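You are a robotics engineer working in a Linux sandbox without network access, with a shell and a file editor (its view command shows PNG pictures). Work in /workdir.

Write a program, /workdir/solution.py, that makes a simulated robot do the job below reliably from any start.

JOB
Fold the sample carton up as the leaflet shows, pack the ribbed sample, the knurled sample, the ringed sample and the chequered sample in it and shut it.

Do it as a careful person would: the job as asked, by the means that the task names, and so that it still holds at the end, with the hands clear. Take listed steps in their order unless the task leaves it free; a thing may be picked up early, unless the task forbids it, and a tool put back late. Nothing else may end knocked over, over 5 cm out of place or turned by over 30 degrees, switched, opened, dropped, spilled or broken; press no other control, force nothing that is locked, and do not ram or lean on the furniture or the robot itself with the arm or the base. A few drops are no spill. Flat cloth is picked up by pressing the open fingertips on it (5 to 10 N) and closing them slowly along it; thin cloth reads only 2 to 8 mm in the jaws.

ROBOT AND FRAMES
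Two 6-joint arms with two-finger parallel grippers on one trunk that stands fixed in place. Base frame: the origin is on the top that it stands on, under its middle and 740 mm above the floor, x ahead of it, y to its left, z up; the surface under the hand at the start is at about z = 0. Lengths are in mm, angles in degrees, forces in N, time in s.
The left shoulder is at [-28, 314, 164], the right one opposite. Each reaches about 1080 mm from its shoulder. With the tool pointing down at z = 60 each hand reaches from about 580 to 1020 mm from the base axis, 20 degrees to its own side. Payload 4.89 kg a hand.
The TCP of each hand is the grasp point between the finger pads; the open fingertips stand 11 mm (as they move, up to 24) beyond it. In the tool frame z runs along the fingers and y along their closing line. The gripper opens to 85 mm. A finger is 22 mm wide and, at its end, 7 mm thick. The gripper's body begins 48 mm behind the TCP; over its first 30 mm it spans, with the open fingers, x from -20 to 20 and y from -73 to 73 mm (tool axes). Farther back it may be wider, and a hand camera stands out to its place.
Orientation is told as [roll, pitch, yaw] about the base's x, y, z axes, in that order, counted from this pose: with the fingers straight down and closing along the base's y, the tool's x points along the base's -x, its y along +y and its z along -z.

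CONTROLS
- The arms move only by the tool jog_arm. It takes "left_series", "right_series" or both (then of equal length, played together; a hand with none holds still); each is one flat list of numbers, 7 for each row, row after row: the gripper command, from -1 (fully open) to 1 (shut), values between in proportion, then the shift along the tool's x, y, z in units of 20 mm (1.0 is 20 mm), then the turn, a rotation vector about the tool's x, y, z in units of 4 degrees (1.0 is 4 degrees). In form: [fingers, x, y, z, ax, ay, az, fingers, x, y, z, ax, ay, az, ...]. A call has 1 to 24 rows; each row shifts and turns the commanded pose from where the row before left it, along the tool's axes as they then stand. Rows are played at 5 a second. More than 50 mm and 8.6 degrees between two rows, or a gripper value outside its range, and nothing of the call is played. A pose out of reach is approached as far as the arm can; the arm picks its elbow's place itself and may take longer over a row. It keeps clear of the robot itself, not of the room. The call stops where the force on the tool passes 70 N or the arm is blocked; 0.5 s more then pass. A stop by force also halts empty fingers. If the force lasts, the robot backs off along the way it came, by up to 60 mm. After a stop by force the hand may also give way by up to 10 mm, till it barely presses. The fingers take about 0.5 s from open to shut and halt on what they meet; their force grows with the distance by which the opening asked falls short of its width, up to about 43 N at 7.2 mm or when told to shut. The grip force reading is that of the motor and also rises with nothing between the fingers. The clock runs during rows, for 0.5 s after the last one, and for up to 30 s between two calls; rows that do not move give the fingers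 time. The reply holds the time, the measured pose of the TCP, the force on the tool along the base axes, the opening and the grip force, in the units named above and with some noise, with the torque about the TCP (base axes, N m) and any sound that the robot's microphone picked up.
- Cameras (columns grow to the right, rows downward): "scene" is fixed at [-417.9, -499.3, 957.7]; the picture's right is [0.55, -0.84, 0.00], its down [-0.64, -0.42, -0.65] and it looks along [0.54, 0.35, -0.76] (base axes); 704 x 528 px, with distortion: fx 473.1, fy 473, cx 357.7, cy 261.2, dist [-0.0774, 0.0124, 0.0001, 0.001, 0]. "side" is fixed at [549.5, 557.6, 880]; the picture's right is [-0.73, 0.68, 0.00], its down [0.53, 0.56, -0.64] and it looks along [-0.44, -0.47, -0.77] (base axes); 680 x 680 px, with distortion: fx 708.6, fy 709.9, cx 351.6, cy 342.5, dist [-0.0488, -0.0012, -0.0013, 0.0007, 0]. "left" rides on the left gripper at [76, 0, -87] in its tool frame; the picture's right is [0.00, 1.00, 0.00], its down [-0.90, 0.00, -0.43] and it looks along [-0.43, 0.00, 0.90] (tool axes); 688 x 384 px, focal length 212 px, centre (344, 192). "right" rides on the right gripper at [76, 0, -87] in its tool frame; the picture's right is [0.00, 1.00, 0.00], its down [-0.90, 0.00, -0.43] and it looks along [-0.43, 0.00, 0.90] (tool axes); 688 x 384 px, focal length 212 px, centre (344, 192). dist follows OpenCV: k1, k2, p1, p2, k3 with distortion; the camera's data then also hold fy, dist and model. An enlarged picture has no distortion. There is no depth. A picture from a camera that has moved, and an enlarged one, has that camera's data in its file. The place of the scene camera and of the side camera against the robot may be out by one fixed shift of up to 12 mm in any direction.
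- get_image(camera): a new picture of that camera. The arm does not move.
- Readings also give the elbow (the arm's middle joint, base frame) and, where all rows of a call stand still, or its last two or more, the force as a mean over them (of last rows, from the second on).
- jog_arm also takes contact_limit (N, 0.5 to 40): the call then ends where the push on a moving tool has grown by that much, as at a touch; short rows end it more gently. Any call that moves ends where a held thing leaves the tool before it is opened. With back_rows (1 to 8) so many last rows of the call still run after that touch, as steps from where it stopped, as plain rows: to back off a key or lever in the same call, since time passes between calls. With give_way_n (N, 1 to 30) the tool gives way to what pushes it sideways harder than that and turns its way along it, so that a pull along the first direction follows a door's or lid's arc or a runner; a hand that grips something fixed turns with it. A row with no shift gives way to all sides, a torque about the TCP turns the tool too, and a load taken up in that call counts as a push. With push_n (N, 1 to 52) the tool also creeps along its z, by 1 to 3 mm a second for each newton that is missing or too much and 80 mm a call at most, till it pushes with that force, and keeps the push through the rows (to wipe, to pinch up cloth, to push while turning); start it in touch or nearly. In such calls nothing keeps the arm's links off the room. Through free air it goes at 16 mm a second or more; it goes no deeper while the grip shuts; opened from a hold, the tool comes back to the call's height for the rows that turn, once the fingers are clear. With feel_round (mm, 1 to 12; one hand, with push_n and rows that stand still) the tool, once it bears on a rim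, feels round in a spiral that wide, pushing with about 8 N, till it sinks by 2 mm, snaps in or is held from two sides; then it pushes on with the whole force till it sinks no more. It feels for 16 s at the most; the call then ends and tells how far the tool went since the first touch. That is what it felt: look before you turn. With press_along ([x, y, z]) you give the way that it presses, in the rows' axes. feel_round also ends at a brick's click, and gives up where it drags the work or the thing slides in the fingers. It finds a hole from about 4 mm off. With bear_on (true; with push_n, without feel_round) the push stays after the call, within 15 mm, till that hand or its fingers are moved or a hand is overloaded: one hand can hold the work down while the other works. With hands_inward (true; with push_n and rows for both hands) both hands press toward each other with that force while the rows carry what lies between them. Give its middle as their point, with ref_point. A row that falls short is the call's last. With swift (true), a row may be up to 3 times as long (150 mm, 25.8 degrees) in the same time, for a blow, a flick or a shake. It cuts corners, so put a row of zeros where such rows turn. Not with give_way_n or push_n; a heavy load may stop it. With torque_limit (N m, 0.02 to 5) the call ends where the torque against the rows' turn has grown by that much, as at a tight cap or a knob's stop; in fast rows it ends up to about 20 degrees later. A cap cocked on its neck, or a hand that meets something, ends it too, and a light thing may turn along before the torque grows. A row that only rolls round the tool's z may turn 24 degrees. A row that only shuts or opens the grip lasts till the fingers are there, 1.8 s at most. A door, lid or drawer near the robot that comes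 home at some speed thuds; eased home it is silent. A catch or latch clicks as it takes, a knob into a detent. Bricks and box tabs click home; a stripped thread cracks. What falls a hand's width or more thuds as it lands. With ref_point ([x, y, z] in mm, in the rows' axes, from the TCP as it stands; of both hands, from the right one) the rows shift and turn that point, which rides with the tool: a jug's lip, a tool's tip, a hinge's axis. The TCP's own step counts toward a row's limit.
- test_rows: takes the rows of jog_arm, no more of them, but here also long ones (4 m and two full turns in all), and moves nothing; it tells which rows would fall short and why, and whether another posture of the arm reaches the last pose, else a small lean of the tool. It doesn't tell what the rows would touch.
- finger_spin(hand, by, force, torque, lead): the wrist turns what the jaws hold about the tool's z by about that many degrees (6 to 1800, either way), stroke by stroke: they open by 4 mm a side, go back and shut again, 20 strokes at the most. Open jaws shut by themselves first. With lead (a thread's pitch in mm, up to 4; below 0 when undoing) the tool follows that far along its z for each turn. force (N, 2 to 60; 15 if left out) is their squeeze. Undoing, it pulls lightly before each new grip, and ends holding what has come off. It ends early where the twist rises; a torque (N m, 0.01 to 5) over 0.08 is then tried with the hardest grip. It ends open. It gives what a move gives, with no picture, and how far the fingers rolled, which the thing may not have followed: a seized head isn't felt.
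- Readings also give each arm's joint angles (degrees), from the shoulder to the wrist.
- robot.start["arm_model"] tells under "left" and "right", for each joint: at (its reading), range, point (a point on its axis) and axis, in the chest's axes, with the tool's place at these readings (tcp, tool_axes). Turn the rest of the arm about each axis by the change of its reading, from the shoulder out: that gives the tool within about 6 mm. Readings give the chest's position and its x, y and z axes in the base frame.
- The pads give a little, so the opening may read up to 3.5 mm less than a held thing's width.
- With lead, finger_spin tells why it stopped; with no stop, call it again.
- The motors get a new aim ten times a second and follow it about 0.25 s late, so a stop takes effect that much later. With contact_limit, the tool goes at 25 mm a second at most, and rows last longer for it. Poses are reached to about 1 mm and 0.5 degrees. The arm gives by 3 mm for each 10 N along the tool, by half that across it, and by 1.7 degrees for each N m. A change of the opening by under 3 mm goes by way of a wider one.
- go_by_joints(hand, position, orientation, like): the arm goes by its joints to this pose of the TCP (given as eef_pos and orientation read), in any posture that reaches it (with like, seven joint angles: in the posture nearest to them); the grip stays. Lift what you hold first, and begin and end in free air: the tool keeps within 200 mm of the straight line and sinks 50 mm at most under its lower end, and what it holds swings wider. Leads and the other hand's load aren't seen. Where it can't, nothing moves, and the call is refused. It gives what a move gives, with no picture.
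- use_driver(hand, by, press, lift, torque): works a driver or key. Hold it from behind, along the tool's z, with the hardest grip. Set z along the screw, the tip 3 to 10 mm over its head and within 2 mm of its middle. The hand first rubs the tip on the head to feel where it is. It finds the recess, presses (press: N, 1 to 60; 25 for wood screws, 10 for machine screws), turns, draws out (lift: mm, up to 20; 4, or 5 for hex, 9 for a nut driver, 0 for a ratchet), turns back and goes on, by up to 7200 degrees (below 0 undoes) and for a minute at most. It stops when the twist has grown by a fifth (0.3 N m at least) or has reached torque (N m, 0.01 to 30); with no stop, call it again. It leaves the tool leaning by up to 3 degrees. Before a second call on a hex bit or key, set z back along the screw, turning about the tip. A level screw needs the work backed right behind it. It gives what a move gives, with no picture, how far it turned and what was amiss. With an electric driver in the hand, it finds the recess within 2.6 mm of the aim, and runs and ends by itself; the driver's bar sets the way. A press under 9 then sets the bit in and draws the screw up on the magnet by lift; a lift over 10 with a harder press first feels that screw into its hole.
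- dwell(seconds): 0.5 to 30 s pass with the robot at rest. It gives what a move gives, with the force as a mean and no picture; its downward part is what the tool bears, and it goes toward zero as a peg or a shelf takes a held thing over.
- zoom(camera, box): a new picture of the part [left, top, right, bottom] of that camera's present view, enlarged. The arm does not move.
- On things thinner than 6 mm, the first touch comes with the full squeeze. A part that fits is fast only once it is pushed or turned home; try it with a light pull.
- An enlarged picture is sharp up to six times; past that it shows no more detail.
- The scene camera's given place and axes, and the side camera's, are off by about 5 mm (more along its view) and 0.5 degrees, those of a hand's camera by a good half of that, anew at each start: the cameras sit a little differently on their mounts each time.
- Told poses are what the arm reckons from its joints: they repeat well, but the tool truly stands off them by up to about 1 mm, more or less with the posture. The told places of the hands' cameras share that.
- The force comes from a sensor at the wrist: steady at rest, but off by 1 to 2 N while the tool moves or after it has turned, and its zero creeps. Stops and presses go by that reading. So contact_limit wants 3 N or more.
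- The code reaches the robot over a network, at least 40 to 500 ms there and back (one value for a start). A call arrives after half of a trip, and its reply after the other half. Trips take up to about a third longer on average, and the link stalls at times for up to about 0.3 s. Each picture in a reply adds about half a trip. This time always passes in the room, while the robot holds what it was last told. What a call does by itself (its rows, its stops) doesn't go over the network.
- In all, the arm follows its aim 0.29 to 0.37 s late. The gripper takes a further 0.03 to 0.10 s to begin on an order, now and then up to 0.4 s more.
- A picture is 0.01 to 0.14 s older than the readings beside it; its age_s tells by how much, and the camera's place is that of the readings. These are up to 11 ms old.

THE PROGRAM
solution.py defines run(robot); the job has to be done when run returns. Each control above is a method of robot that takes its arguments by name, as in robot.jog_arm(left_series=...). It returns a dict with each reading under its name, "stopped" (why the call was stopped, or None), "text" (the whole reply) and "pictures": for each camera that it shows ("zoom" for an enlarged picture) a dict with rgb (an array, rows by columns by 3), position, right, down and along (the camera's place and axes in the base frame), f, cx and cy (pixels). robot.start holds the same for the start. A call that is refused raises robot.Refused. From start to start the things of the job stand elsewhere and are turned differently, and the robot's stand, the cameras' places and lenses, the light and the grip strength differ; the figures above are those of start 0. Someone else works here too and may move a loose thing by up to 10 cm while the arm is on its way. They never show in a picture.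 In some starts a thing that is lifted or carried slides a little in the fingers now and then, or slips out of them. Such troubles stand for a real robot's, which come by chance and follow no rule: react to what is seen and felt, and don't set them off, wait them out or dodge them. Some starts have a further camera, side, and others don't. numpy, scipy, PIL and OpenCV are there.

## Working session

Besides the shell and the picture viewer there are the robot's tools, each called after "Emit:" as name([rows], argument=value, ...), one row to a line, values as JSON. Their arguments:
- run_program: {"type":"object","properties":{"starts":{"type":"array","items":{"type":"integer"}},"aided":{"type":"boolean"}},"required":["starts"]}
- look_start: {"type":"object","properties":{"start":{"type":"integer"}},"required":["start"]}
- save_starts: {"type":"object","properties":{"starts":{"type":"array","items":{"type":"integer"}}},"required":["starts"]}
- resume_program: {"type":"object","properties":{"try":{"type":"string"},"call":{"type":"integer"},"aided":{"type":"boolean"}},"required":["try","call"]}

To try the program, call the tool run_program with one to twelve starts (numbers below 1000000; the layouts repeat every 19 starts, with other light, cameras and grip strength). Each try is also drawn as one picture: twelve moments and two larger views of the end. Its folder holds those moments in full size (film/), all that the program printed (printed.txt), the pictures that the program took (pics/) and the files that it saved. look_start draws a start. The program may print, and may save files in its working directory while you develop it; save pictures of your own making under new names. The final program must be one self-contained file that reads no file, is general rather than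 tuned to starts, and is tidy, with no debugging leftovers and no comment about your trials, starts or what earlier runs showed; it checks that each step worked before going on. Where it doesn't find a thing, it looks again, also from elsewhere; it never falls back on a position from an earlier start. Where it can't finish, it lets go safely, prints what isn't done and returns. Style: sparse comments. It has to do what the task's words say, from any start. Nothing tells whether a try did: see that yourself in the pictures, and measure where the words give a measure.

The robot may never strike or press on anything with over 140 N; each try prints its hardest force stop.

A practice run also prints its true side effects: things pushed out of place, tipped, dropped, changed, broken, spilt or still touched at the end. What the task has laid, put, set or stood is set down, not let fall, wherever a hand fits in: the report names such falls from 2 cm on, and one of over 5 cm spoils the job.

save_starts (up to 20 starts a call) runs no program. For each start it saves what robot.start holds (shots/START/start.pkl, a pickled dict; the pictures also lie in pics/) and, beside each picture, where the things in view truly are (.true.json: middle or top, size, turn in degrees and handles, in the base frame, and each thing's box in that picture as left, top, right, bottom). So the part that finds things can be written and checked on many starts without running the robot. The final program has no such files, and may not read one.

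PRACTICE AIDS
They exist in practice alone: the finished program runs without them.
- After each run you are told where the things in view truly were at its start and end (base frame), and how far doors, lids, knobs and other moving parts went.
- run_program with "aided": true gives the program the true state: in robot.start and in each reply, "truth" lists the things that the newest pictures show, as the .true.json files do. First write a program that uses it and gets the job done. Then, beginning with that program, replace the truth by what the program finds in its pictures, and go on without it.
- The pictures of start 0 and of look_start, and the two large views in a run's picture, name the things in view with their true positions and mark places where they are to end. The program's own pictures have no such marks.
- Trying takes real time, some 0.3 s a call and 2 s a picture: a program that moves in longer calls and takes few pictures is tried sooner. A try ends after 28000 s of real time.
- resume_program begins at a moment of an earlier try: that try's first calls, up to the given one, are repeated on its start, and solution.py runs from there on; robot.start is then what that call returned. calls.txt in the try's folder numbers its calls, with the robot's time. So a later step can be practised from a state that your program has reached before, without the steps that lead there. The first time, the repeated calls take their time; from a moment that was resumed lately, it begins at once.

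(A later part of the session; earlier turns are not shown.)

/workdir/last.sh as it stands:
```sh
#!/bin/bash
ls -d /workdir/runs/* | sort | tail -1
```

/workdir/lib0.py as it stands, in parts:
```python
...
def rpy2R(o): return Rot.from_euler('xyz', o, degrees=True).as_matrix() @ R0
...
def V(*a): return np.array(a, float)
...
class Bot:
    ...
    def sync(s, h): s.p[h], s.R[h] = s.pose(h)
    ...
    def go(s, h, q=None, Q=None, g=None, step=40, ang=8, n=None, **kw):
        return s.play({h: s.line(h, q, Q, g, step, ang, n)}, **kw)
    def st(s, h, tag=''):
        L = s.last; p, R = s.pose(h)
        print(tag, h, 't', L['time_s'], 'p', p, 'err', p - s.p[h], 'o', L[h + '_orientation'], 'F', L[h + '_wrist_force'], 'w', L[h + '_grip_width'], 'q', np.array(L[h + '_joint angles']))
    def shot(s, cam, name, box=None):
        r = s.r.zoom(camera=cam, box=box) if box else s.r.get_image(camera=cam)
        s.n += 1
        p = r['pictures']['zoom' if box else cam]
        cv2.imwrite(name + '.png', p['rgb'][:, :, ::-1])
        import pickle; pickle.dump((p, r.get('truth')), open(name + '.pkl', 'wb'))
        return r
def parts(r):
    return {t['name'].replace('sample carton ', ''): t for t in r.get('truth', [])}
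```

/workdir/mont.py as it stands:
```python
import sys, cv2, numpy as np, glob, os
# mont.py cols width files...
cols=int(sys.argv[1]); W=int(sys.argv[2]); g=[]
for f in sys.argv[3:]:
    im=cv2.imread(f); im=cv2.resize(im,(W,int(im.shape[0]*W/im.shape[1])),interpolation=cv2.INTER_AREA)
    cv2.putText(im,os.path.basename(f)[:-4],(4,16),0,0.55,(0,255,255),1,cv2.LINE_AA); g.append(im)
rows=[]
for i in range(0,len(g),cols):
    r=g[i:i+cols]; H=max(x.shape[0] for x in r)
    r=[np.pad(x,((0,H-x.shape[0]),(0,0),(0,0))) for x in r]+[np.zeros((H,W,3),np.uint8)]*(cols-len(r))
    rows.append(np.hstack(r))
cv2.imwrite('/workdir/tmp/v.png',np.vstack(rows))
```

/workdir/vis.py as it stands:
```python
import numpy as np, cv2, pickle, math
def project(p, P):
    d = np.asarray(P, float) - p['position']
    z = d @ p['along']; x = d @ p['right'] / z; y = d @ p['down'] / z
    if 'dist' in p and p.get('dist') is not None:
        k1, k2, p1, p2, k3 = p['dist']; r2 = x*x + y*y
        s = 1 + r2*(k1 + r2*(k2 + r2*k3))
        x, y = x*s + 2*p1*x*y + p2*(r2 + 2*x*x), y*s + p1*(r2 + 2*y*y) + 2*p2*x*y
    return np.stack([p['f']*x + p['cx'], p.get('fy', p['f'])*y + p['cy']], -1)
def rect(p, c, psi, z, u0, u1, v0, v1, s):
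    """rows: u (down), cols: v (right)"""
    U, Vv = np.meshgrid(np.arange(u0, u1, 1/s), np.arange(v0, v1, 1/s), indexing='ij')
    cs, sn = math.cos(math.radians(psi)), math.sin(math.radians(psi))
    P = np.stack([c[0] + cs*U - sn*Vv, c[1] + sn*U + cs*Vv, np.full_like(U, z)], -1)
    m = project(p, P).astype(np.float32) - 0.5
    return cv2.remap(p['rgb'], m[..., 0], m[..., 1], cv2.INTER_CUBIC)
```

Emit:
run_program(starts=[6])

```text
start 6: the program ran to its end; ended at 24 s after 17 calls; force stops 0; side effects: none; picture: runs/006_start6/film.png
truly, at the start (base frame, mm): sample carton middle [210.0, 164.0, 2.0], turned 179.0 degrees; ribbed sample middle [204.0, -254.0, 16.0], turned -108.0 degrees; sample carton inside top [210.0, 162.0, 3.0], turned 179.0 degrees; knurled sample middle [275.0, -280.0, 16.0], turned -113.0 degrees; ringed sample middle [347.0, -307.0, 16.0], turned -109.0 degrees; chequered sample middle [418.0, -334.0, 16.0], turned -112.0 degrees; sample carton leaflet middle [453.0, 102.0, 133.0], turned -86.0 degrees; sample carton left back ear middle [315.0, 51.0, 2.0], turned to 0.0 degrees (shut 90.0, open 0.0); sample carton left lid wing middle [303.0, -60.0, 2.0], turned to 0.0 degrees (shut 90.0, open 0.0); sample carton left side middle [317.0, 162.0, 2.0], turned to -0.0 degrees (shut 90.0, open 0.0); sample carton left front ear middle [319.0, 275.0, 2.0], turned to -0.0 degrees (shut 90.0, open 0.0); sample carton back wall middle [208.0, 52.0, 2.0], turned to -0.0 degrees (shut 90.0, open 0.0); sample carton lid middle [206.0, -55.0, 2.0], turned to 0.0 degrees (shut 90.0, open 0.0)
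truly, at the end (base frame, mm): sample carton middle [210.0, 164.0, 2.0], turned 179.0 degrees; ribbed sample middle [204.0, -254.0, 16.0], turned -108.0 degrees; sample carton inside top [210.0, 162.0, 3.0], turned 179.0 degrees; knurled sample middle [275.0, -280.0, 16.0], turned -113.0 degrees; ringed sample middle [347.0, -307.0, 16.0], turned -109.0 degrees; chequered sample middle [418.0, -334.0, 16.0], turned -112.0 degrees; sample carton left side middle [317.0, 162.0, 2.0], turned to -0.0 degrees (shut 90.0, open 0.0); sample carton leaflet middle [453.0, 102.0, 133.0], turned -86.0 degrees; sample carton back wall middle [208.0, 52.0, 2.0], turned to -0.0 degrees (shut 90.0, open 0.0); sample carton left back ear middle [315.0, 51.0, 2.0], turned to 0.0 degrees (shut 90.0, open 0.0); sample carton front wall middle [212.0, 276.0, 2.0], turned to -0.0 degrees (shut 90.0, open 0.0); sample carton left front ear middle [319.0, 275.0, 2.0], turned to -0.0 degrees (shut 90.0, open 0.0); sample carton right side middle [103.0, 166.0, 2.0], turned to -0.0 degrees (shut 90.0, open 0.0); sample carton wall top middle [212.0, 305.0, 2.0], turned to -0.0 degrees (shut 90.0, open 0.0); sample carton right back ear middle [101.0, 54.0, 2.0], turned to 0.0 degrees (shut 90.0, open 0.0); sample carton inner wall middle [213.0, 334.0, 2.0], turned to -0.0 degrees (shut 90.0, open 0.0)
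truly, parts that move: sample carton left back ear turns from 90 (shut) to 0 (open) degrees: 0 at the start, 0 to 0 on the way, 0 at the end; sample carton left lid wing turns from 90 (shut) to 0 (open) degrees: 0 at the start, 0 to 0 on the way, 0 at the end; sample carton left side turns from 90 (shut) to 0 (open) degrees: -0 at the start, -0 to -0 on the way, -0 at the end; sample carton left front ear turns from 90 (shut) to 0 (open) degrees: -0 at the start, -0 to -0 on the way, -0 at the end; sample carton back wall turns from 90 (shut) to 0 (open) degrees: -0 at the start, -0 to -0 on the way, -0 at the end; sample carton lid turns from 90 (shut) to 0 (open) degrees: 0 at the start, 0 to 0 on the way, 0 at the end; sample carton front wall turns from 90 (shut) to 0 (open) degrees: -0 at the start, -0 to -0 on the way, -0 at the end; sample carton right side turns from 90 (shut) to 0 (open) degrees: -0 at the start, -0 to -0 on the way, -0 at the end
scene [568.6 692.6 667.9] [-34.4 -67.6 -65.2]
side [-217.7  950.3  842.1] [ 34.5 -72.5 -59.6]
 right t 9.6 p [ 250.1 -300.2  330.3] err [ 0.1 -0.2  0.3] o [0.2, 0.1, 89.9] F [0.8, -2.1, 0.6] w 85.2 q [ -4.3 -44.3   0.  118.8  74.4  90.1 -94.2]
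 right t 12.3 p [ 250.2 -149.8  330.5] err [0.2 0.2 0.5] o [0.0, -64.3, 89.7] F [0.3, 0.1, -1.0] w 85.2 q [ -27.7  -48.1    0.   129.8   37.9   36.9 -140.2]
 left t 18.2 p [250.3 150.2 250.2] err [0.3 0.2 0.2] o [-0.1, 0.0, -90.1] F [0.2, -1.8, -0.3] w 0.0 q [ 30.8 -26.    0.  123.9  97.8  89.9 -59.3]
 left t 20.7 p [250.3 150.2 249.8] err [ 0.3  0.2 -0.2] o [-0.1, 0.0, -90.0] F [-0.1, -2.5, -0.2] w 42.8 q [ 30.8 -26.    0.  123.9  97.8  89.9 -59.2]
```

```bash
cd /workdir; d=$(./last.sh); cat $d/printed.txt | cut -c1-330; python3 mont.py 3 600 $d/g*.png $d/p_*.png
```

```text
scene [568.6 692.6 667.9] [-34.4 -67.6 -65.2]
side [-217.7  950.3  842.1] [ 34.5 -72.5 -59.6]
 right t 9.6 p [ 250.1 -300.2  330.3] err [ 0.1 -0.2  0.3] o [0.2, 0.1, 89.9] F [0.8, -2.1, 0.6] w 85.2 q [ -4.3 -44.3   0.  118.8  74.4  90.1 -94.2]
 right t 12.3 p [ 250.2 -149.8  330.5] err [0.2 0.2 0.5] o [0.0, -64.3, 89.7] F [0.3, 0.1, -1.0] w 85.2 q [ -27.7  -48.1    0.   129.8   37.9   36.9 -140.2]
 left t 18.2 p [250.3 150.2 250.2] err [0.3 0.2 0.2] o [-0.1, 0.0, -90.1] F [0.2, -1.8, -0.3] w 0.0 q [ 30.8 -26.    0.  123.9  97.8  89.9 -59.3]
 left t 20.7 p [250.3 150.2 249.8] err [ 0.3  0.2 -0.2] o [-0.1, 0.0, -90.0] F [-0.1, -2.5, -0.2] w 42.8 q [ 30.8 -26.    0.  123.9  97.8  89.9 -59.2]
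```

View /workdir/tmp/v.png

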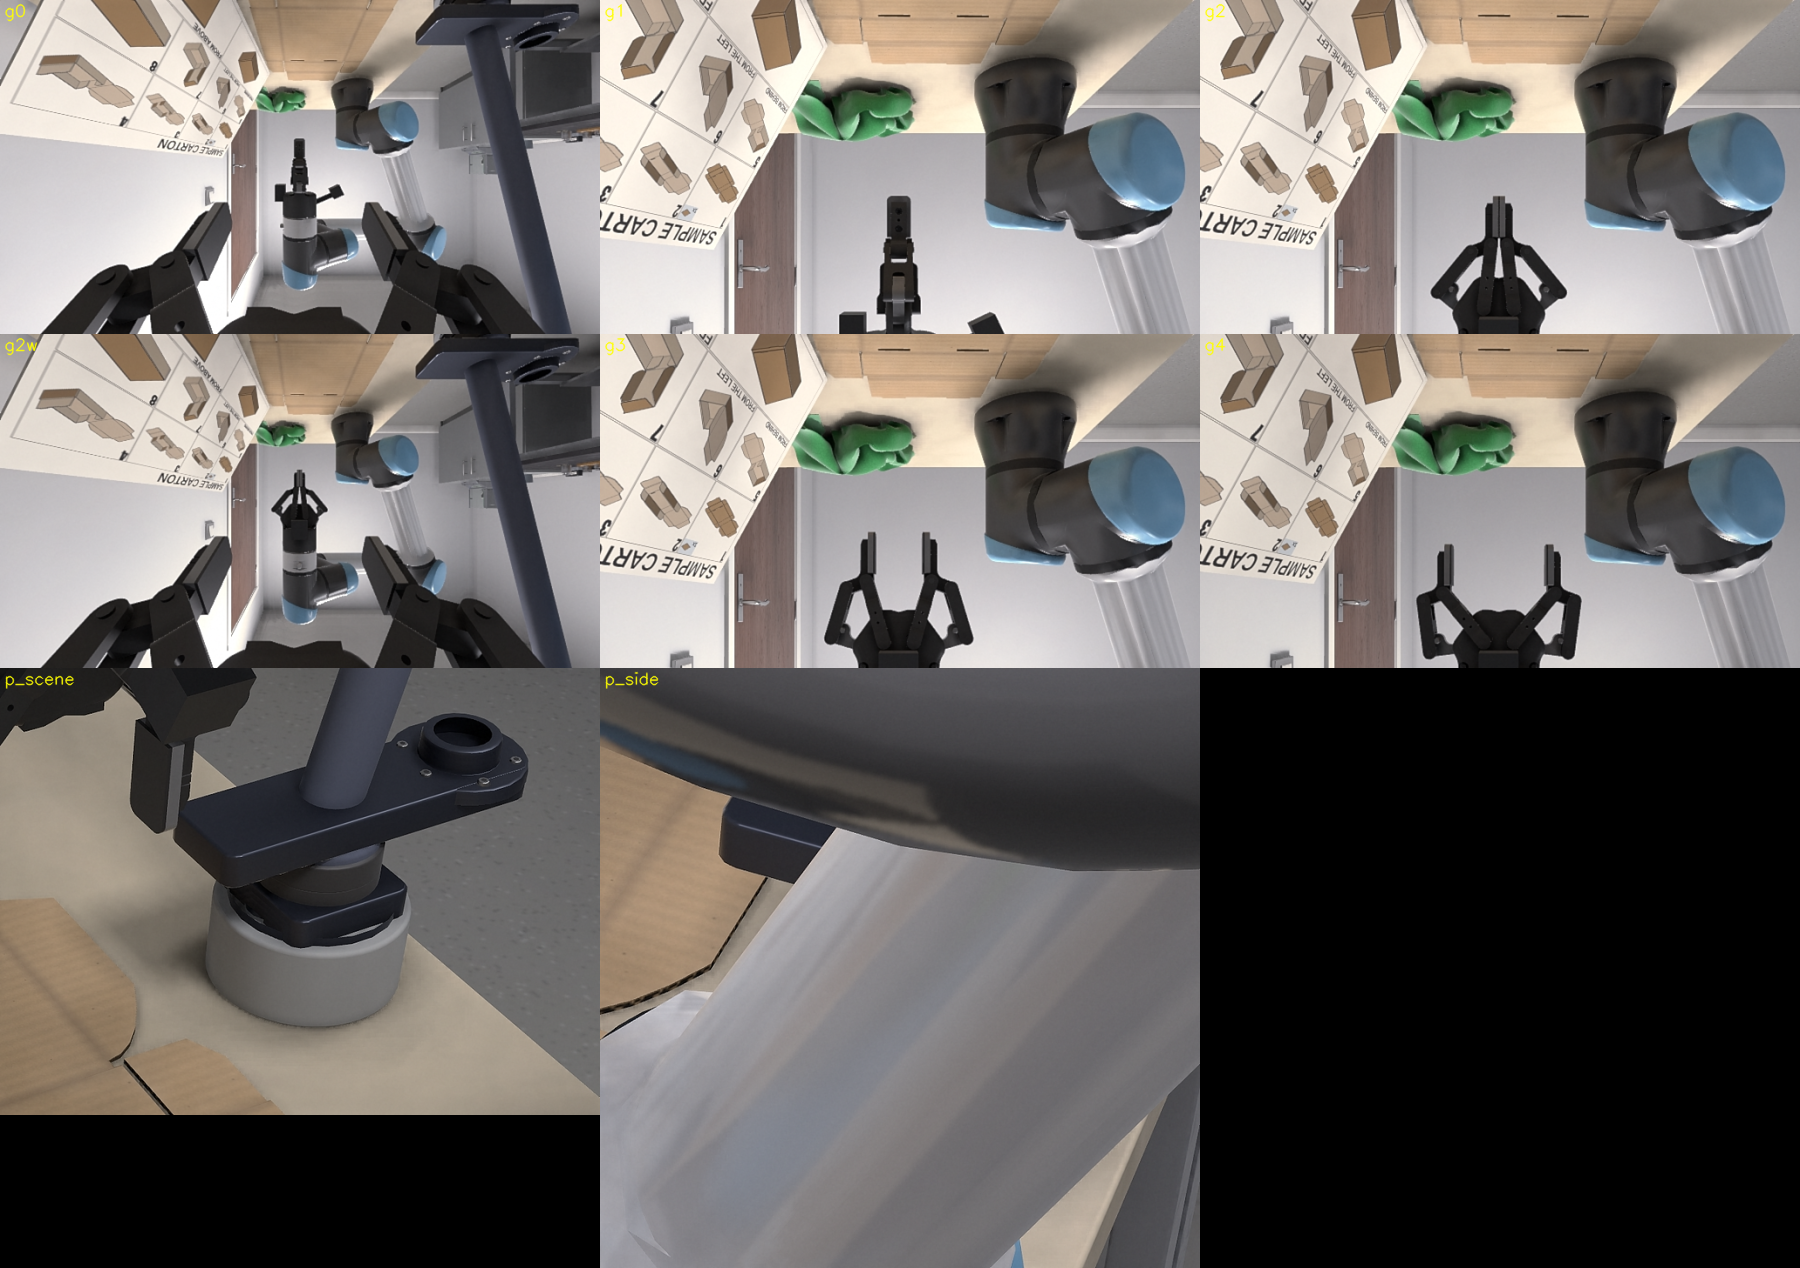

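```bash
cd /workdir; cat > tmp/a.py <<'E'
import sys; sys.path.insert(0,'/workdir')
from vis import *
d='runs/006_start6/'
out=[]
for n,W,H0,H1,s in (('g1',40,-30,100,5),('g2',75,-30,100,5),('g4',80,-30,100,5)):
    p,_=pickle.load(open(d+n+'.pkl','rb'))
    X,Z=np.meshgrid(np.arange(-W,W,1/s),np.arange(H1,H0,-1/s))
    m=project(p,np.stack([250.3+X,150.2+0*X,250+Z],-1)).astype(np.float32)-.5
    im=cv2.remap(p['rgb'],m[...,0],m[...,1],cv2.INTER_CUBIC)[:,:,::-1]
    im=(255*(im/255.)**.55).astype(np.uint8).copy()
    for x in range(-W//10*10,W,10):
        cv2.putText(im,str(x),((x+W)*s-8,12),0,0.35,(0,0,255),1)
        for z in range(H0,H1,10): cv2.circle(im,((x+W)*s,(H1-z)*s),1,(0,0,255),-1)
    for z in range(H0,H1,10): cv2.putText(im,str(z),(2,(H1-z)*s+4),0,0.4,(0,0,255),1)
    out.append(im)
top=np.hstack(out); out=[]
for n,W,H0,H1,s in (('g0',330,-250,310,1.5),('g2w',320,-250,310,1.5)):
    p,_=pickle.load(open(d+n+'.pkl','rb'))
    H0=-30
    s=2; W=240
    X,Z=np.meshgrid(np.arange(-W,W,1/s),np.arange(H1,H0,-1/s))
    m=project(p,np.stack([250.3+X,150.2+0*X,250+Z],-1)).astype(np.float32)-.5
    im=cv2.remap(p['rgb'],m[...,0],m[...,1],cv2.INTER_CUBIC)[:,:,::-1]
    im=(255*(im/255.)**.55).astype(np.uint8).copy()
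    for x in range(-W,W,20):
        cv2.putText(im,str(x),((x+W)*s-8,12),0,0.35,(0,0,255),1)
        for z in range(-20,H1,20): cv2.circle(im,((x+W)*s,(H1-z)*s),1,(0,0,255),-1)
    for z in range(-20,H1,20): cv2.putText(im,str(z),(2,(H1-z)*s+4),0,0.4,(0,0,255),1)
    out.append(im)
b=np.hstack(out); b=np.pad(b,((0,0),(0,top.shape[1]-b.shape[1]),(0,0)))
cv2.imwrite('tmp/v.png',np.vstack([top,b]))
E
python3 tmp/a.py
```

```text
(no output)
```

View /workdir/tmp/v.png

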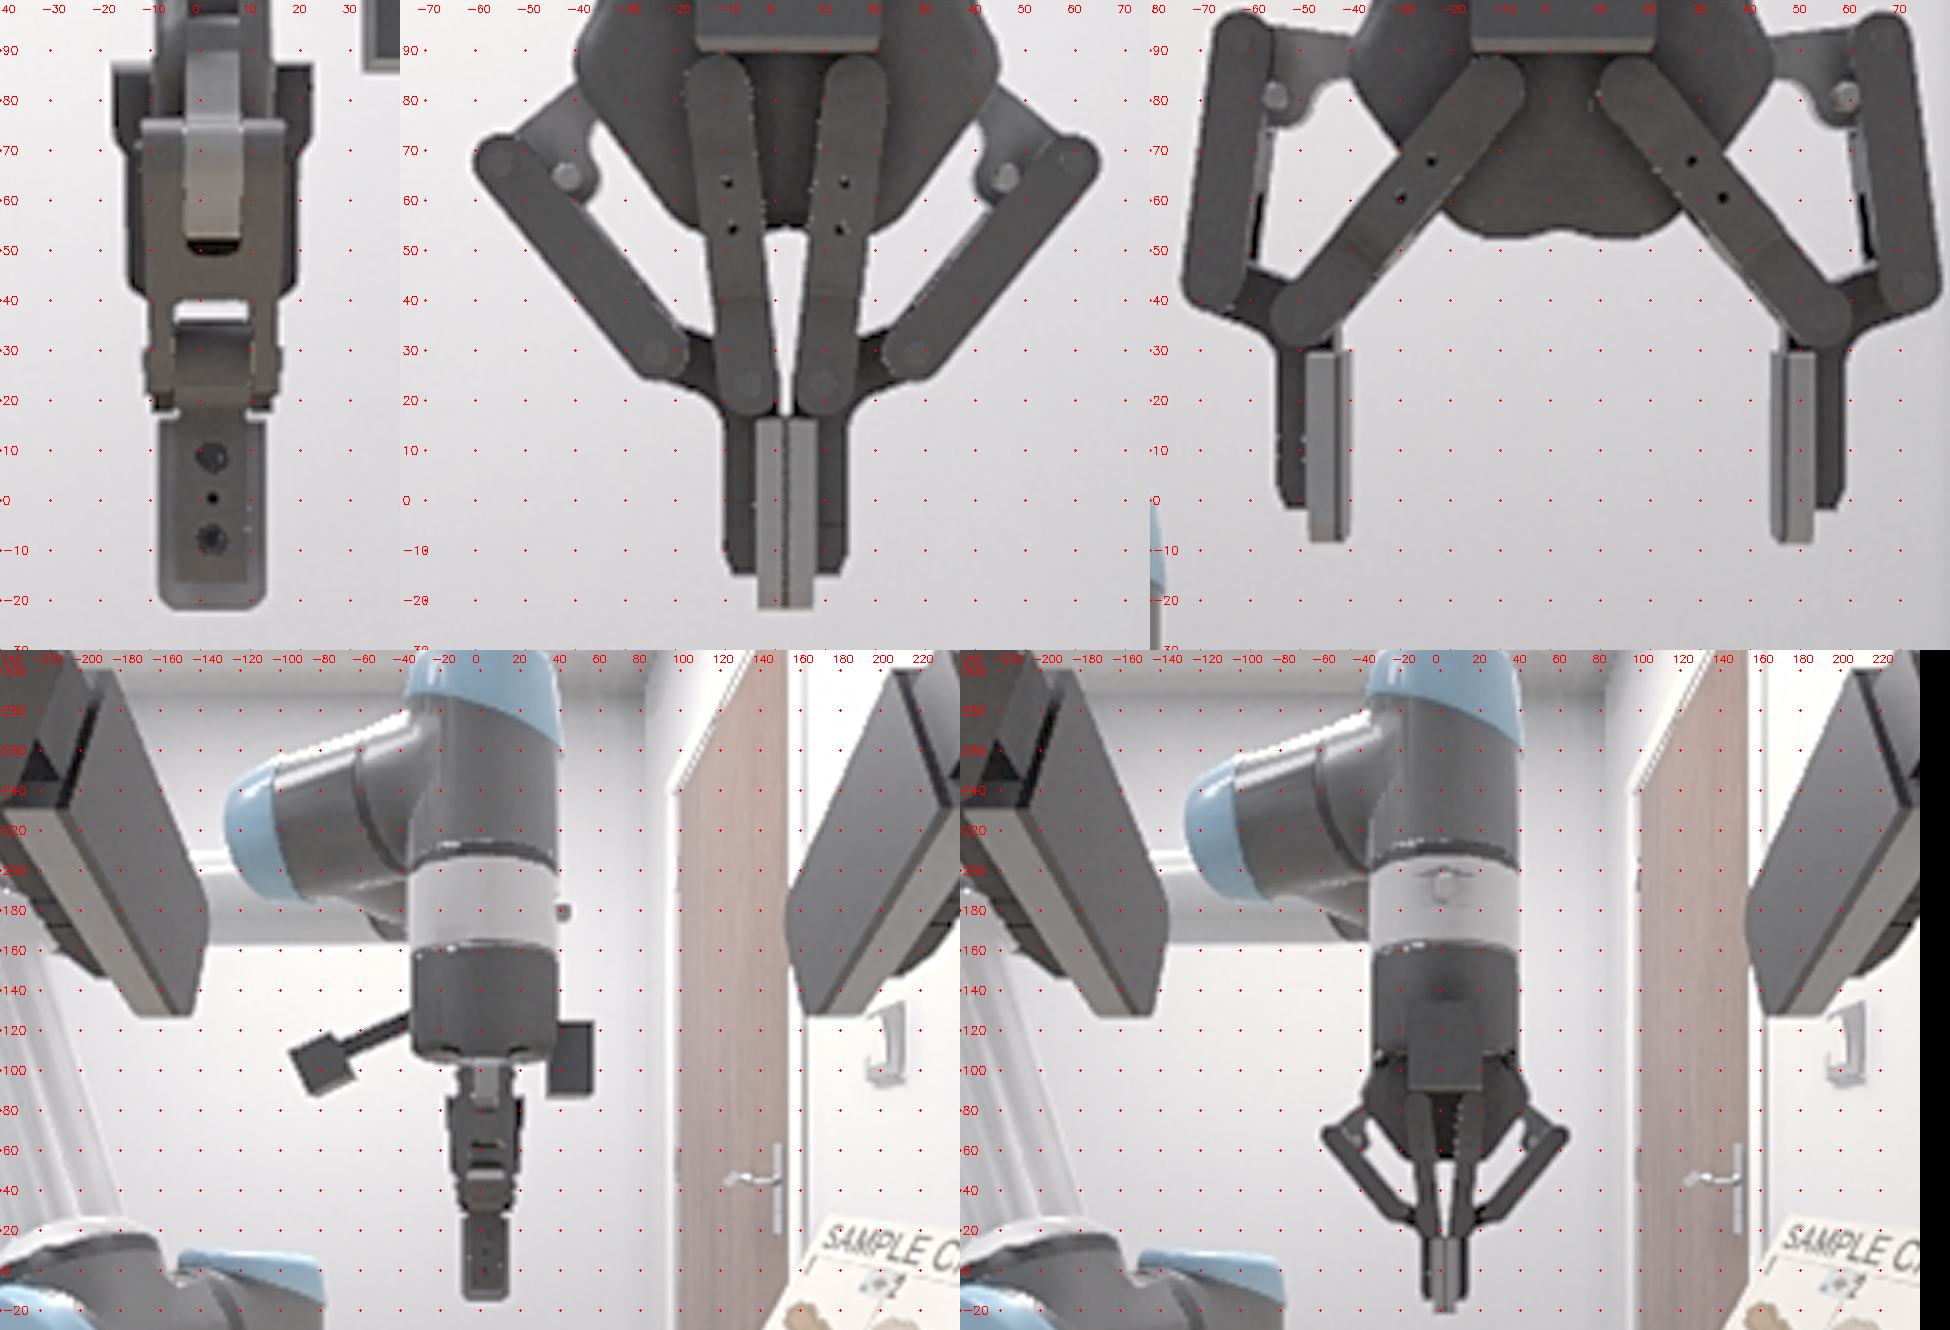

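```bash
cd /workdir
cat > kin.py <<'E'
SIDE = {'left': 1., 'right': -1.}
LIMITS = np.array([[-170, 170], [-95, 112], [2, 164], [-66, 273], [-170, 170], [-175, 175]], float)
UP = np.array([0., 0., 1.])

def arm_ik(h, p, R):
    """Joint angles and link points for the elbow-up posture, or None."""
    s = SIDE[h]
    foot = V(60, 420 * s, 164)
    w = p - R[:, 2] * 242
    dx, dy = w[0] - foot[0], w[1] - foot[1]
    r = math.hypot(dx, dy)
    if r < 136: return None
    a = math.atan2(dy, dx) + s * math.asin(134 / r)
    d = V(math.cos(a), math.sin(a), 0); n = V(-d[1], d[0], 0)
    a5 = np.cross(R[:, 2], n); k = np.linalg.norm(a5)
    if k < 1e-3: return None
    a5 /= k
    w1 = w - a5 * 100
    x, z = (w1 - foot) @ d, w1[2] - foot[2]
    c = (x * x + z * z - 425 ** 2 - 392 ** 2) / (2 * 425 * 392)
    if abs(c) > 1: return None
    q3 = math.acos(c)
    q2 = math.atan2(x, z) - math.atan2(392 * math.sin(q3), 425 + 392 * c)
    q4 = q2 + q3 + math.pi / 2 - math.atan2(a5 @ d, a5[2])
    q5 = math.acos(-s * R[:, 2] @ n)
    q6 = -s * math.atan2(R[:, 1] @ a5, -R[:, 0] @ a5) * -1
    q = np.degrees([-s * a, q2, q3, q4, q5, q6])
    q[0] = (q[0] + 180) % 360 - 180; q[3] = (q[3] + 76) % 360 - 76
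    e = foot + d * 425 * math.sin(q2) + UP * 425 * math.cos(q2)
    return q, (foot, -s * n, e, w1, w, a5)

def _seg(a, b, r, n):
    t = np.linspace(0, 1, n)[:, None]
    return np.c_[a + (b - a) * t, np.full(n, r)]

def tip_z(w):
    return np.interp(w, [0, 20, 42, 65, 85], [24, 23.6, 21.7, 17.3, 11])

def hand_balls(w):
    t = tip_z(w); f = w / 85; B = []
    for s in (-1, 1):
        for x in (-5, 5):
            B += [[x, s * (w / 2 + 4), t - 5, 5.5], [x, s * (w / 2 + 6), t - 14, 7], [x, s * (w / 2 + 6), t - 26, 7]]
        B += [[0, s * (w / 2 + 8), t - 44, 14], [0, s * (w / 2 + 24), t - 55, 13],
              [0, s * (40 + 27 * f), -46 - 18 * f, 14], [0, s * (54 + 11 * f), -64 - 21 * f, 14]]
    B += [[0, 0, -62, 20], [0, 22, -82, 22], [0, -22, -82, 22], [0, 0, -120, 39], [0, 0, -150, 39],
          [-43, 0, -103, 24], [78, 0, -102, 22], [52, 0, -117, 14]]
    return np.array(B, float)

def arm_balls(h, p, R, w=0.):
    k = arm_ik(h, p, R)
    if k is None: return None
    q, (foot, m, e, w1, wc, a5) = k
    H = hand_balls(w); H[:, :3] = H[:, :3] @ R.T + p
    fixed = np.vstack([_seg(foot - UP * 130, foot + UP * 15, 68, 4), _seg(foot + m * 50, foot + m * 150, 62, 3)])
    upper = np.vstack([_seg(foot + m * 138, e + m * 138, 54, 10)[1:], _seg(e + m * 150, e, 60, 4)])
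    fore = _seg(e + m * 7, w1 - m * 127, 43, 11)[1:]
    wrist = np.vstack([_seg(w1 - m * 140, w1, 43, 4), _seg(w1 - a5 * 15, wc, 43, 4), _seg(wc - R[:, 2] * 20, wc + R[:, 2] * 65, 41, 4)])
    return dict(q=q, fixed=fixed, upper=upper, fore=fore, wrist=wrist, hand=H, all=np.vstack([fixed, upper, fore, wrist, H]))

def gap(A, B):
    return float((np.linalg.norm(A[:, None, :3] - B[None, :, :3], axis=2) - A[:, None, 3] - B[None, :, 3]).min())

POLE = np.vstack([_seg(V(0, 0, 20), V(0, 0, 70), 47, 3), _seg(V(-90, 0, 108), V(50, 0, 108), 32, 7), _seg(V(0, 0, 120), V(-170, 0, 860), 24, 26)])

def leaflet_balls(c, yaw):
    a = math.radians(yaw); ex = V(math.cos(a), math.sin(a), 0); ey = V(-ex[1], ex[0], 0)
    return np.array([[*(V(c[0], c[1], 0) + ex * s + ey * (-96.5 + 8 + 185 * t) + UP * (265 * t - 5)), 12] for s in np.linspace(-204, 204, 28) for t in np.linspace(0, 1, 22)])

def report(h, p, R, w=0., other=None, leaf=None):
    A = arm_balls(h, p, R, w)
    if A is None: return None
    q = A['q']; tip = np.vstack([A['wrist'], A['hand']])
    o = dict(lim=float(np.minimum(q - LIMITS[:, 0], LIMITS[:, 1] - q)[:5].min()), sing=float(min(q[4], 180 - q[4])),
             self=min(gap(tip, np.vstack([A['fixed'], A['upper']])), gap(A['hand'], A['fore'])), pole=gap(A['all'], POLE),
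             table=float((np.vstack([A['wrist'], A['hand'][20:]]) @ V(0, 0, 1, -1)).min()))
    if other is not None: o['other'] = gap(A['all'], other['all'])
    if leaf is not None: o['leaf'] = gap(A['all'], leaf)
    return o
E
cat > tmp/a.py <<'E'
exec(open('lib0.py').read()); exec(open('kin.py').read())
for h,p,o,q in [('left',[464.4,-92.8,273.8],[.1,0,-.1],[39.9,20.7,76,96.7,90.1,39.9]),('right',[513.9,-569.3,275.9],[0,-.1,0],[-34.5,-3.7,104,100.4,90,-34.5]),
 ('left',[249.8,-40.4,129.8],[.5,25.5,0],[43.4,13.3,106.7,100.6,73.2,40.4]),('right',[250.2,-149.8,330.5],[0,-64.3,89.7],[-27.7,-48.1,129.8,37.9,36.9,-140.2]),('left',[250.3,150.2,250.2],[-.1,0,-90.1],[30.8,-26,123.9,97.8,89.9,-59.3]),('right',[250.1,-300.2,330.3],[.2,.1,89.9],[-4.3,-44.3,118.8,74.4,90.1,-94.2])]:
    print(arm_ik(h,V(*p),rpy2R(o))[0],q)
E
python3 tmp/a.py
```

```text
[ 39.9  20.7  76.   96.6  90.1 -39.8] [39.9, 20.7, 76, 96.7, 90.1, 39.9]
[-34.5  -3.7 104.  100.4  89.9  34.5] [-34.5, -3.7, 104, 100.4, 90, -34.5]
[ 43.4  13.3 106.7 100.6  73.2 -40.4] [43.4, 13.3, 106.7, 100.6, 73.2, 40.4]
[-27.7 -48.2 129.8  37.9  36.9 140.1] [-27.7, -48.1, 129.8, 37.9, 36.9, -140.2]
[ 30.8 -26.  123.9  97.8  89.9  59.3] [30.8, -26, 123.9, 97.8, 89.9, -59.3]
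[ -4.2 -44.2 118.8  74.4  90.1  94.1] [-4.3, -44.3, 118.8, 74.4, 90.1, -94.2]
```

```bash
cd /workdir; sed -i 's/q6 = -s \* math.atan2(R\[:, 1\] @ a5, -R\[:, 0\] @ a5) \* -1/q6 = -s * math.atan2(R[:, 1] @ a5, -R[:, 0] @ a5)/' kin.py; cat >> lib0.py <<'E'

def unit(a): a = np.asarray(a, float); return a / np.linalg.norm(a)
def frame(z, x):
    z = unit(z); x = unit(x - z * (z @ x))
    return np.stack([x, np.cross(z, x), z], 1)
def lean(toward, deg, cam):
    """fingers down, wrist leaning toward a level direction; camera on side cam"""
    t = unit(toward); z = np.array([0, 0, -1.]) * math.cos(math.radians(deg)) - t * math.sin(math.radians(deg))
    return frame(z, np.asarray(cam, float))
def angles(r):
    return ' '.join('%s=%.0f' % (''.join(w[0] for w in k.split()) if k != 'lid' else k, t['now']) for k, t in sorted(parts(r).items()) if 'now' in t)
def carton(r):
    t = parts(r).get('sample carton')
    return (t['centre'], t['yaw'], t['tilt']) if t else None
E
cat > tmp/a.py <<'E'
exec(open('lib0.py').read()); exec(open('kin.py').read())
X,Y=V(1,0,0),V(0,1,0)
leaf=leaflet_balls((453,102),-86)
def show(tag,pl,Rl,pr,Rr):
    pl=pl-Rl[:,2]*24; pr=pr-Rr[:,2]*24
    L=arm_balls('left',pl,Rl); Rb=arm_balls('right',pr,Rr)
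    f=lambda o:{k:round(v) for k,v in o.items()}
    print(tag,'L',L['q'],f(report('left',pl,Rl,0,Rb,leaf)),'\n   R',Rb['q'],f(report('right',pr,Rr,0,L,leaf)))
for cy in (164,100):
  c=V(165,cy,0)
  show('L lifts -u',c-X*135,lean(-X,30,-X),c+X*30,lean(X,20,X))
  show('L lifts -u end',c-X*45,lean(-X,30,-X),c+X*30,lean(X,20,X))
  show('R lifts -u',c+X*30,lean(X,20,X),c-X*135,lean(-X,30,-X))
  show('R lifts -u end',c+X*30,lean(X,20,X),c-X*45,lean(-X,30,-X))
  show('R lifts +u',c-X*30,lean(-X,20,-X),c+X*135,lean(X,20,X))
  show('L lifts +u',c+X*135,lean(X,20,X),c-X*30-Y*50,lean(-X-Y,30,-X-Y))
E
python3 tmp/a.py
```

```text
L lifts -u L [ 96.3   0.1 153.9 150.4 119.8  97.2] {'lim': 10, 'sing': 60, 'self': 62, 'pole': 50, 'table': 48, 'other': 134, 'leaf': 237} 
   R [  56.5   31.   100.2  119.9   73.4 -125.2] {'lim': 64, 'sing': 73, 'self': 121, 'pole': 129, 'table': 61, 'other': 134, 'leaf': 61}
L lifts -u end L [ 75.7   1.3 160.7 170.  119.   73.6] {'lim': 3, 'sing': 61, 'self': 18, 'pole': 71, 'table': 48, 'other': 56, 'leaf': 220} 
   R [  56.5   31.   100.2  119.9   73.4 -125.2] {'lim': 64, 'sing': 73, 'self': 121, 'pole': 129, 'table': 61, 'other': 56, 'leaf': 61}
R lifts -u L [  25.5   -3.3  144.9  123.4   81.5 -155.9] {'lim': 19, 'sing': 82, 'self': 113, 'pole': 162, 'table': 61, 'other': 31, 'leaf': 61} 
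   R [ 92.8  32.4 105.3 136.  120.   93.3] {'lim': 50, 'sing': 60, 'self': 69, 'pole': 4, 'table': 48, 'other': 31, 'leaf': 310}
R lifts -u end L [  25.5   -3.3  144.9  123.4   81.5 -155.9] {'lim': 19, 'sing': 82, 'self': 113, 'pole': 162, 'table': 61, 'other': 20, 'leaf': 61} 
   R [ 84.   31.6 108.7 143.8 119.8  83. ] {'lim': 50, 'sing': 60, 'self': 70, 'pole': -15, 'table': 48, 'other': 20, 'leaf': 220}
R lifts +u L [ 62.1  -6.9 161.  163.8 107.6  60.6] {'lim': 3, 'sing': 72, 'self': 16, 'pole': 80, 'table': 61, 'other': 123, 'leaf': 204} 
   R [  48.9   35.6   91.4  113.6   75.1 -132.8] {'lim': 73, 'sing': 75, 'self': 120, 'pole': 152, 'table': 61, 'other': 123, 'leaf': -23}
L lifts +u L [  19.     7.2  133.4  121.7   83.6 -162. ] {'lim': 31, 'sing': 84, 'self': 111, 'pole': 185, 'table': 61, 'other': 112, 'leaf': -23} 
   R [ 74.8  25.3 132.4 184.3 104.4  26.3] {'lim': 32, 'sing': 76, 'self': 88, 'pole': -21, 'table': 48, 'other': 112, 'leaf': 207}
L lifts -u L [ 95.1   7.6 145.5 150.2 119.9  95.9] {'lim': 18, 'sing': 60, 'self': 70, 'pole': -13, 'table': 48, 'other': 136, 'leaf': 237} 
   R [  52.8   24.7  110.6  122.9   74.2 -128.9] {'lim': 53, 'sing': 74, 'self': 120, 'pole': 125, 'table': 61, 'other': 136, 'leaf': 65}
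L lifts -u end L [ 78.8   8.  150.9 165.3 119.4  77.1] {'lim': 13, 'sing': 61, 'self': 70, 'pole': 16, 'table': 48, 'other': 56, 'leaf': 225} 
   R [  52.8   24.7  110.6  122.9   74.2 -128.9] {'lim': 53, 'sing': 74, 'self': 120, 'pole': 125, 'table': 61, 'other': 56, 'leaf': 65}
R lifts -u L [  34.8    4.2  137.8  125.4   78.8 -146.9] {'lim': 26, 'sing': 79, 'self': 116, 'pole': 125, 'table': 61, 'other': 92, 'leaf': 65} 
   R [ 93.2  26.5 116.  140.6 119.9  93.7] {'lim': 48, 'sing': 60, 'self': 69, 'pole': -43, 'table': 48, 'other': 92, 'leaf': 314}
R lifts -u end L [  34.8    4.2  137.8  125.4   78.8 -146.9] {'lim': 26, 'sing': 79, 'self': 116, 'pole': 125, 'table': 61, 'other': 56, 'leaf': 65} 
   R [ 83.2  25.9 119.5 149.3 119.8  82.2] {'lim': 44, 'sing': 60, 'self': 70, 'pole': -52, 'table': 48, 'other': 56, 'leaf': 225}
R lifts +u L [ 68.1   2.6 151.3 161.6 108.5  66.9] {'lim': 13, 'sing': 71, 'self': 77, 'pole': 30, 'table': 61, 'other': 123, 'leaf': 208} 
   R [  45.    29.6  101.6  116.8   76.  -136.8] {'lim': 62, 'sing': 76, 'self': 119, 'pole': 170, 'table': 61, 'other': 123, 'leaf': -19}
L lifts +u L [  27.1   12.4  127.2  121.6   81.  -154.3] {'lim': 37, 'sing': 81, 'self': 114, 'pole': 193, 'table': 61, 'other': 151, 'leaf': -19} 
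   R [ 72.   21.  142.6 190.8 103.1  23.9] {'lim': 21, 'sing': 77, 'self': 89, 'pole': -33, 'table': 48, 'other': 151, 'leaf': 211}
```

```bash
cd /workdir; cat > e.py <<'E'
X,Y,Z=V(1,0,0),V(0,1,0),V(0,0,1)
def tipgo(b,h,t,R,g=1,**kw): return b.go(h,t-R[:,2]*24,R,g,**kw)
def run(robot):
    b=Bot(robot)
    b.go('left',V(400,24,400))
    b.go('left',V(210,164,300)); b.go('left',V(210,164,22)); b.st('left')
    b.go('left',n=3,push_n=15); b.st('left','push'); print(b.last['text'][:200]); b.sync('left')
    b.go('left',b.p['left']+V(-45,0,0),step=10,push_n=15); b.st('left','drag'); b.sync('left')
    b.go('left',V(165,164,150)); r=b.shot('left','a0'); print(carton(r),angles(r))
    Rl=lean(-X,30,-X); Rr=lean(X,20,X)
    tipgo(b,'left',V(40,164,120),Rl); b.st('left')
    b.go('right',V(400,-400,380)); b.go('right',V(250,-150,330),rpy2R([0,0,90])); b.st('right')
    tipgo(b,'right',V(195,164,120),Rr); b.st('right')
    tipgo(b,'right',V(195,164,15),Rr); b.st('right')
    b.go('right',n=3,push_n=15,bear_on=True); b.st('right','hold'); b.sync('right')
    tipgo(b,'left',V(10,164,15),Rl); b.st('left')
    tipgo(b,'left',V(10,164,-5),Rl,contact_limit=3,step=2); b.st('left','table')
    r=b.shot('left','a1'); print(carton(r),angles(r))
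    r=b.shot('right','a2'); print(carton(r),angles(r))
    b.shot('scene','a3'); b.shot('side','a4')
E
cat lib0.py kin.py e.py > solution.py
```

```text
(no output)
```

Emit:
run_program(starts=[6], aided=true)

```text
start 6: the program ran to its end; ended at 29 s after 19 calls; force stops 0; side effects: parcel is still touched; picture: runs/007_start6/film.png
truly, at the start (base frame, mm): sample carton middle [210.0, 164.0, 2.0], turned 179.0 degrees; ribbed sample middle [204.0, -254.0, 16.0], turned -108.0 degrees; sample carton inside top [210.0, 162.0, 3.0], turned 179.0 degrees; knurled sample middle [275.0, -280.0, 16.0], turned -113.0 degrees; ringed sample middle [347.0, -307.0, 16.0], turned -109.0 degrees; chequered sample middle [418.0, -334.0, 16.0], turned -112.0 degrees; sample carton leaflet middle [453.0, 102.0, 133.0], turned -86.0 degrees; sample carton left back ear middle [315.0, 51.0, 2.0], turned to 0.0 degrees (shut 90.0, open 0.0); sample carton left lid wing middle [303.0, -60.0, 2.0], turned to 0.0 degrees (shut 90.0, open 0.0); sample carton left side middle [317.0, 162.0, 2.0], turned to -0.0 degrees (shut 90.0, open 0.0); sample carton left front ear middle [319.0, 275.0, 2.0], turned to -0.0 degrees (shut 90.0, open 0.0); sample carton back wall middle [208.0, 52.0, 2.0], turned to -0.0 degrees (shut 90.0, open 0.0); sample carton lid middle [206.0, -55.0, 2.0], turned to 0.0 degrees (shut 90.0, open 0.0)
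truly, at the end (base frame, mm): sample carton middle [172.0, 164.0, 2.0], turned -179.0 degrees; ribbed sample middle [204.0, -254.0, 16.0], turned -108.0 degrees; sample carton inside top [172.0, 162.0, 3.0], turned -179.0 degrees; knurled sample middle [275.0, -280.0, 16.0], turned -113.0 degrees; ringed sample middle [347.0, -307.0, 16.0], turned -109.0 degrees; chequered sample middle [418.0, -334.0, 16.0], turned -112.0 degrees; sample carton right side middle [65.0, 163.0, 2.0], turned to 0.3 degrees (shut 90.0, open 0.0); sample carton left side middle [279.0, 165.0, 2.0], turned to 0.2 degrees (shut 90.0, open 0.0); sample carton front wall middle [171.0, 276.0, 2.0], turned to 0.2 degrees (shut 90.0, open 0.0); sample carton back wall middle [173.0, 52.0, 2.0], turned to 0.0 degrees (shut 90.0, open 0.0); sample carton right front ear middle [64.0, 276.0, 2.0], turned to 0.3 degrees (shut 90.0, open 0.0); sample carton right back ear middle [66.0, 51.0, 2.0], turned to 0.4 degrees (shut 90.0, open 0.0); sample carton left back ear middle [280.0, 53.0, 2.0], turned to 0.4 degrees (shut 90.0, open 0.0); sample carton left front ear middle [278.0, 278.0, 2.0], turned to 0.3 degrees (shut 90.0, open 0.0); sample carton wall top middle [171.0, 305.0, 2.0], turned to -0.0 degrees (shut 90.0, open 0.0); sample carton inner wall middle [170.0, 334.0, 2.0], turned to -0.0 degrees (shut 90.0, open 0.0)
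truly, parts that move: sample carton left back ear turns from 90 (shut) to 0 (open) degrees: 0 at the start, 0 to 0.4 on the way, 0.4 at the end; sample carton left lid wing turns from 90 (shut) to 0 (open) degrees: 0 at the start, 0 to 0 on the way, 0 at the end; sample carton left side turns from 90 (shut) to 0 (open) degrees: -0 at the start, -0 to 0.2 on the way, 0.2 at the end; sample carton left front ear turns from 90 (shut) to 0 (open) degrees: -0 at the start, -0 to 0.3 on the way, 0.3 at the end; sample carton back wall turns from 90 (shut) to 0 (open) degrees: -0 at the start, -0 to -0 on the way, 0 at the end; sample carton lid turns from 90 (shut) to 0 (open) degrees: 0 at the start, 0 to 0 on the way, 0 at the end; sample carton right side turns from 90 (shut) to 0 (open) degrees: -0 at the start, -0 to 0.3 on the way, 0.3 at the end; sample carton front wall turns from 90 (shut) to 0 (open) degrees: -0 at the start, -0 to 0.2 on the way, 0.2 at the end
 left t 6.4 p [210.1 164.9  22.5] err [0.1 0.9 0.5] o [0.1, 0.1, 0.0] F [-0.1, 0.0, 0.5] w 85.2 q [ 32.6  -8.4   0.  153.1 144.5  90.   32.7]
push left t 7.9 p [210.4 164.3  13.3] err [ 0.4  0.3 -8.7] o [0.0, 0.0, 0.0] F [-3.7, 2.2, 15.8] w 85.6 q [ 32.7  -6.1   0.  153.8 147.7  90.   32.7]
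time_s: 7.9
left_eef_pos: [210.4, 164.3, 13.3]
left_orientation: [0.0, 0.0, 0.0]
left_wrist_force: [-3.7, 2.2, 15.8]
left_mean force: [-1.43, 0.79, 7.3]
left_moment: [0.09, 0.02, 0.03]
left_grip_width
drag left t 9.7 p [167.1 164.   11.5] err [ 1.7 -0.3 -1.8] o [-0.1, -0.2, 0.1] F [3.5, -0.3, 12.6] w 88.0 q [ 38.5  -9.3   0.  156.7 147.7  90.1  38.6]
STOP stopped in row 3 (left hand): the held thing left the tool; the commanded pose is now the measured one
([172.0, 164.0, 2.0], -179.0, 0) bw=-0 fw=0 iw=-0 lbe=0 lfe=0 ls=0 rbe=0 rfe=0 rs=0 wt=-0
 left t 12.9 p [ 27.9 165.5 138.5] err [-0.1  1.5 -2.3] o [-0.8, -30.6, 0.2] F [0.9, 1.0, -0.7] w 0.0 q [ 94.7 -23.9   0.  145.  119.1 120.5  95.2]
 right t 18.3 p [ 250.1 -149.6  329.5] err [ 0.1  0.4 -0.5] o [-0.1, 0.4, 89.7] F [0.8, -1.9, 1.1] w 85.2 q [ 31.3 -26.2   0.  112.3  86.   90.3 -58.5]
 right t 21.5 p [203.7 164.2 142.3] err [ 0.5  0.2 -0.3] o [0.0, -20.2, -179.8] F [1.3, -2.0, 0.8] w 0.0 q [  56.4   22.2    0.    93.2  103.8   73.4 -125.5]
 right t 22.9 p [203.5 164.2  37.5] err [ 0.3  0.2 -0.1] o [-0.1, -20.2, -179.8] F [1.5, -1.9, 0.5] w 0.0 q [  56.4   29.7    0.    99.6  117.9   73.2 -125.4]
hold right t 24.3 p [200.3 164.3  29.2] err [-2.9  0.3 -8.4] o [-0.1, -20.1, -179.9] F [1.9, -4.4, 6.5] w 0.0 q [  56.7   30.3    0.   100.1  119.2   73.3 -125.1]
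 left t 25.8 p [ -1.8 164.4  33.4] err [ 0.2  0.4 -2.4] o [-0.6, -30.6, 0.2] F [0.7, 1.0, 0.5] w 0.0 q [100.8  -2.2   0.  151.4 143.5 120.1 102.4]
STOP stopped in row 6 (left hand): the force on the tool changed by as much as was asked; the commanded pose now lies on the row's line, as far along as the tool got
table left t 27.6 p [ -1.3 164.1  26.2] err [0. 0. 0.] o [-0.6, -30.4, 0.1] F [-0.4, -0.1, 0.5] w 0.0 q [100.6  -0.5   0.  151.9 145.9 120.  102.1]
([172.0, 164.0, 2.0], -179.0, 0) bw=0 fw=0 iw=-0 lbe=0 lfe=0 ls=0 rbe=0 rfe=0 rs=0 wt=-0
([172.0, 164.0, 2.0], -179.0, 0) bw=0 fw=0 iw=-0 lbe=0 lfe=0 ls=0 rbe=0 rfe=0 rs=0 wt=-0
```

```bash
cd /workdir; d=$(./last.sh); cat $d/calls.txt | tail -1; python3 mont.py 3 600 $d/a*.png
```

```text
19 28.8 s get_image
```

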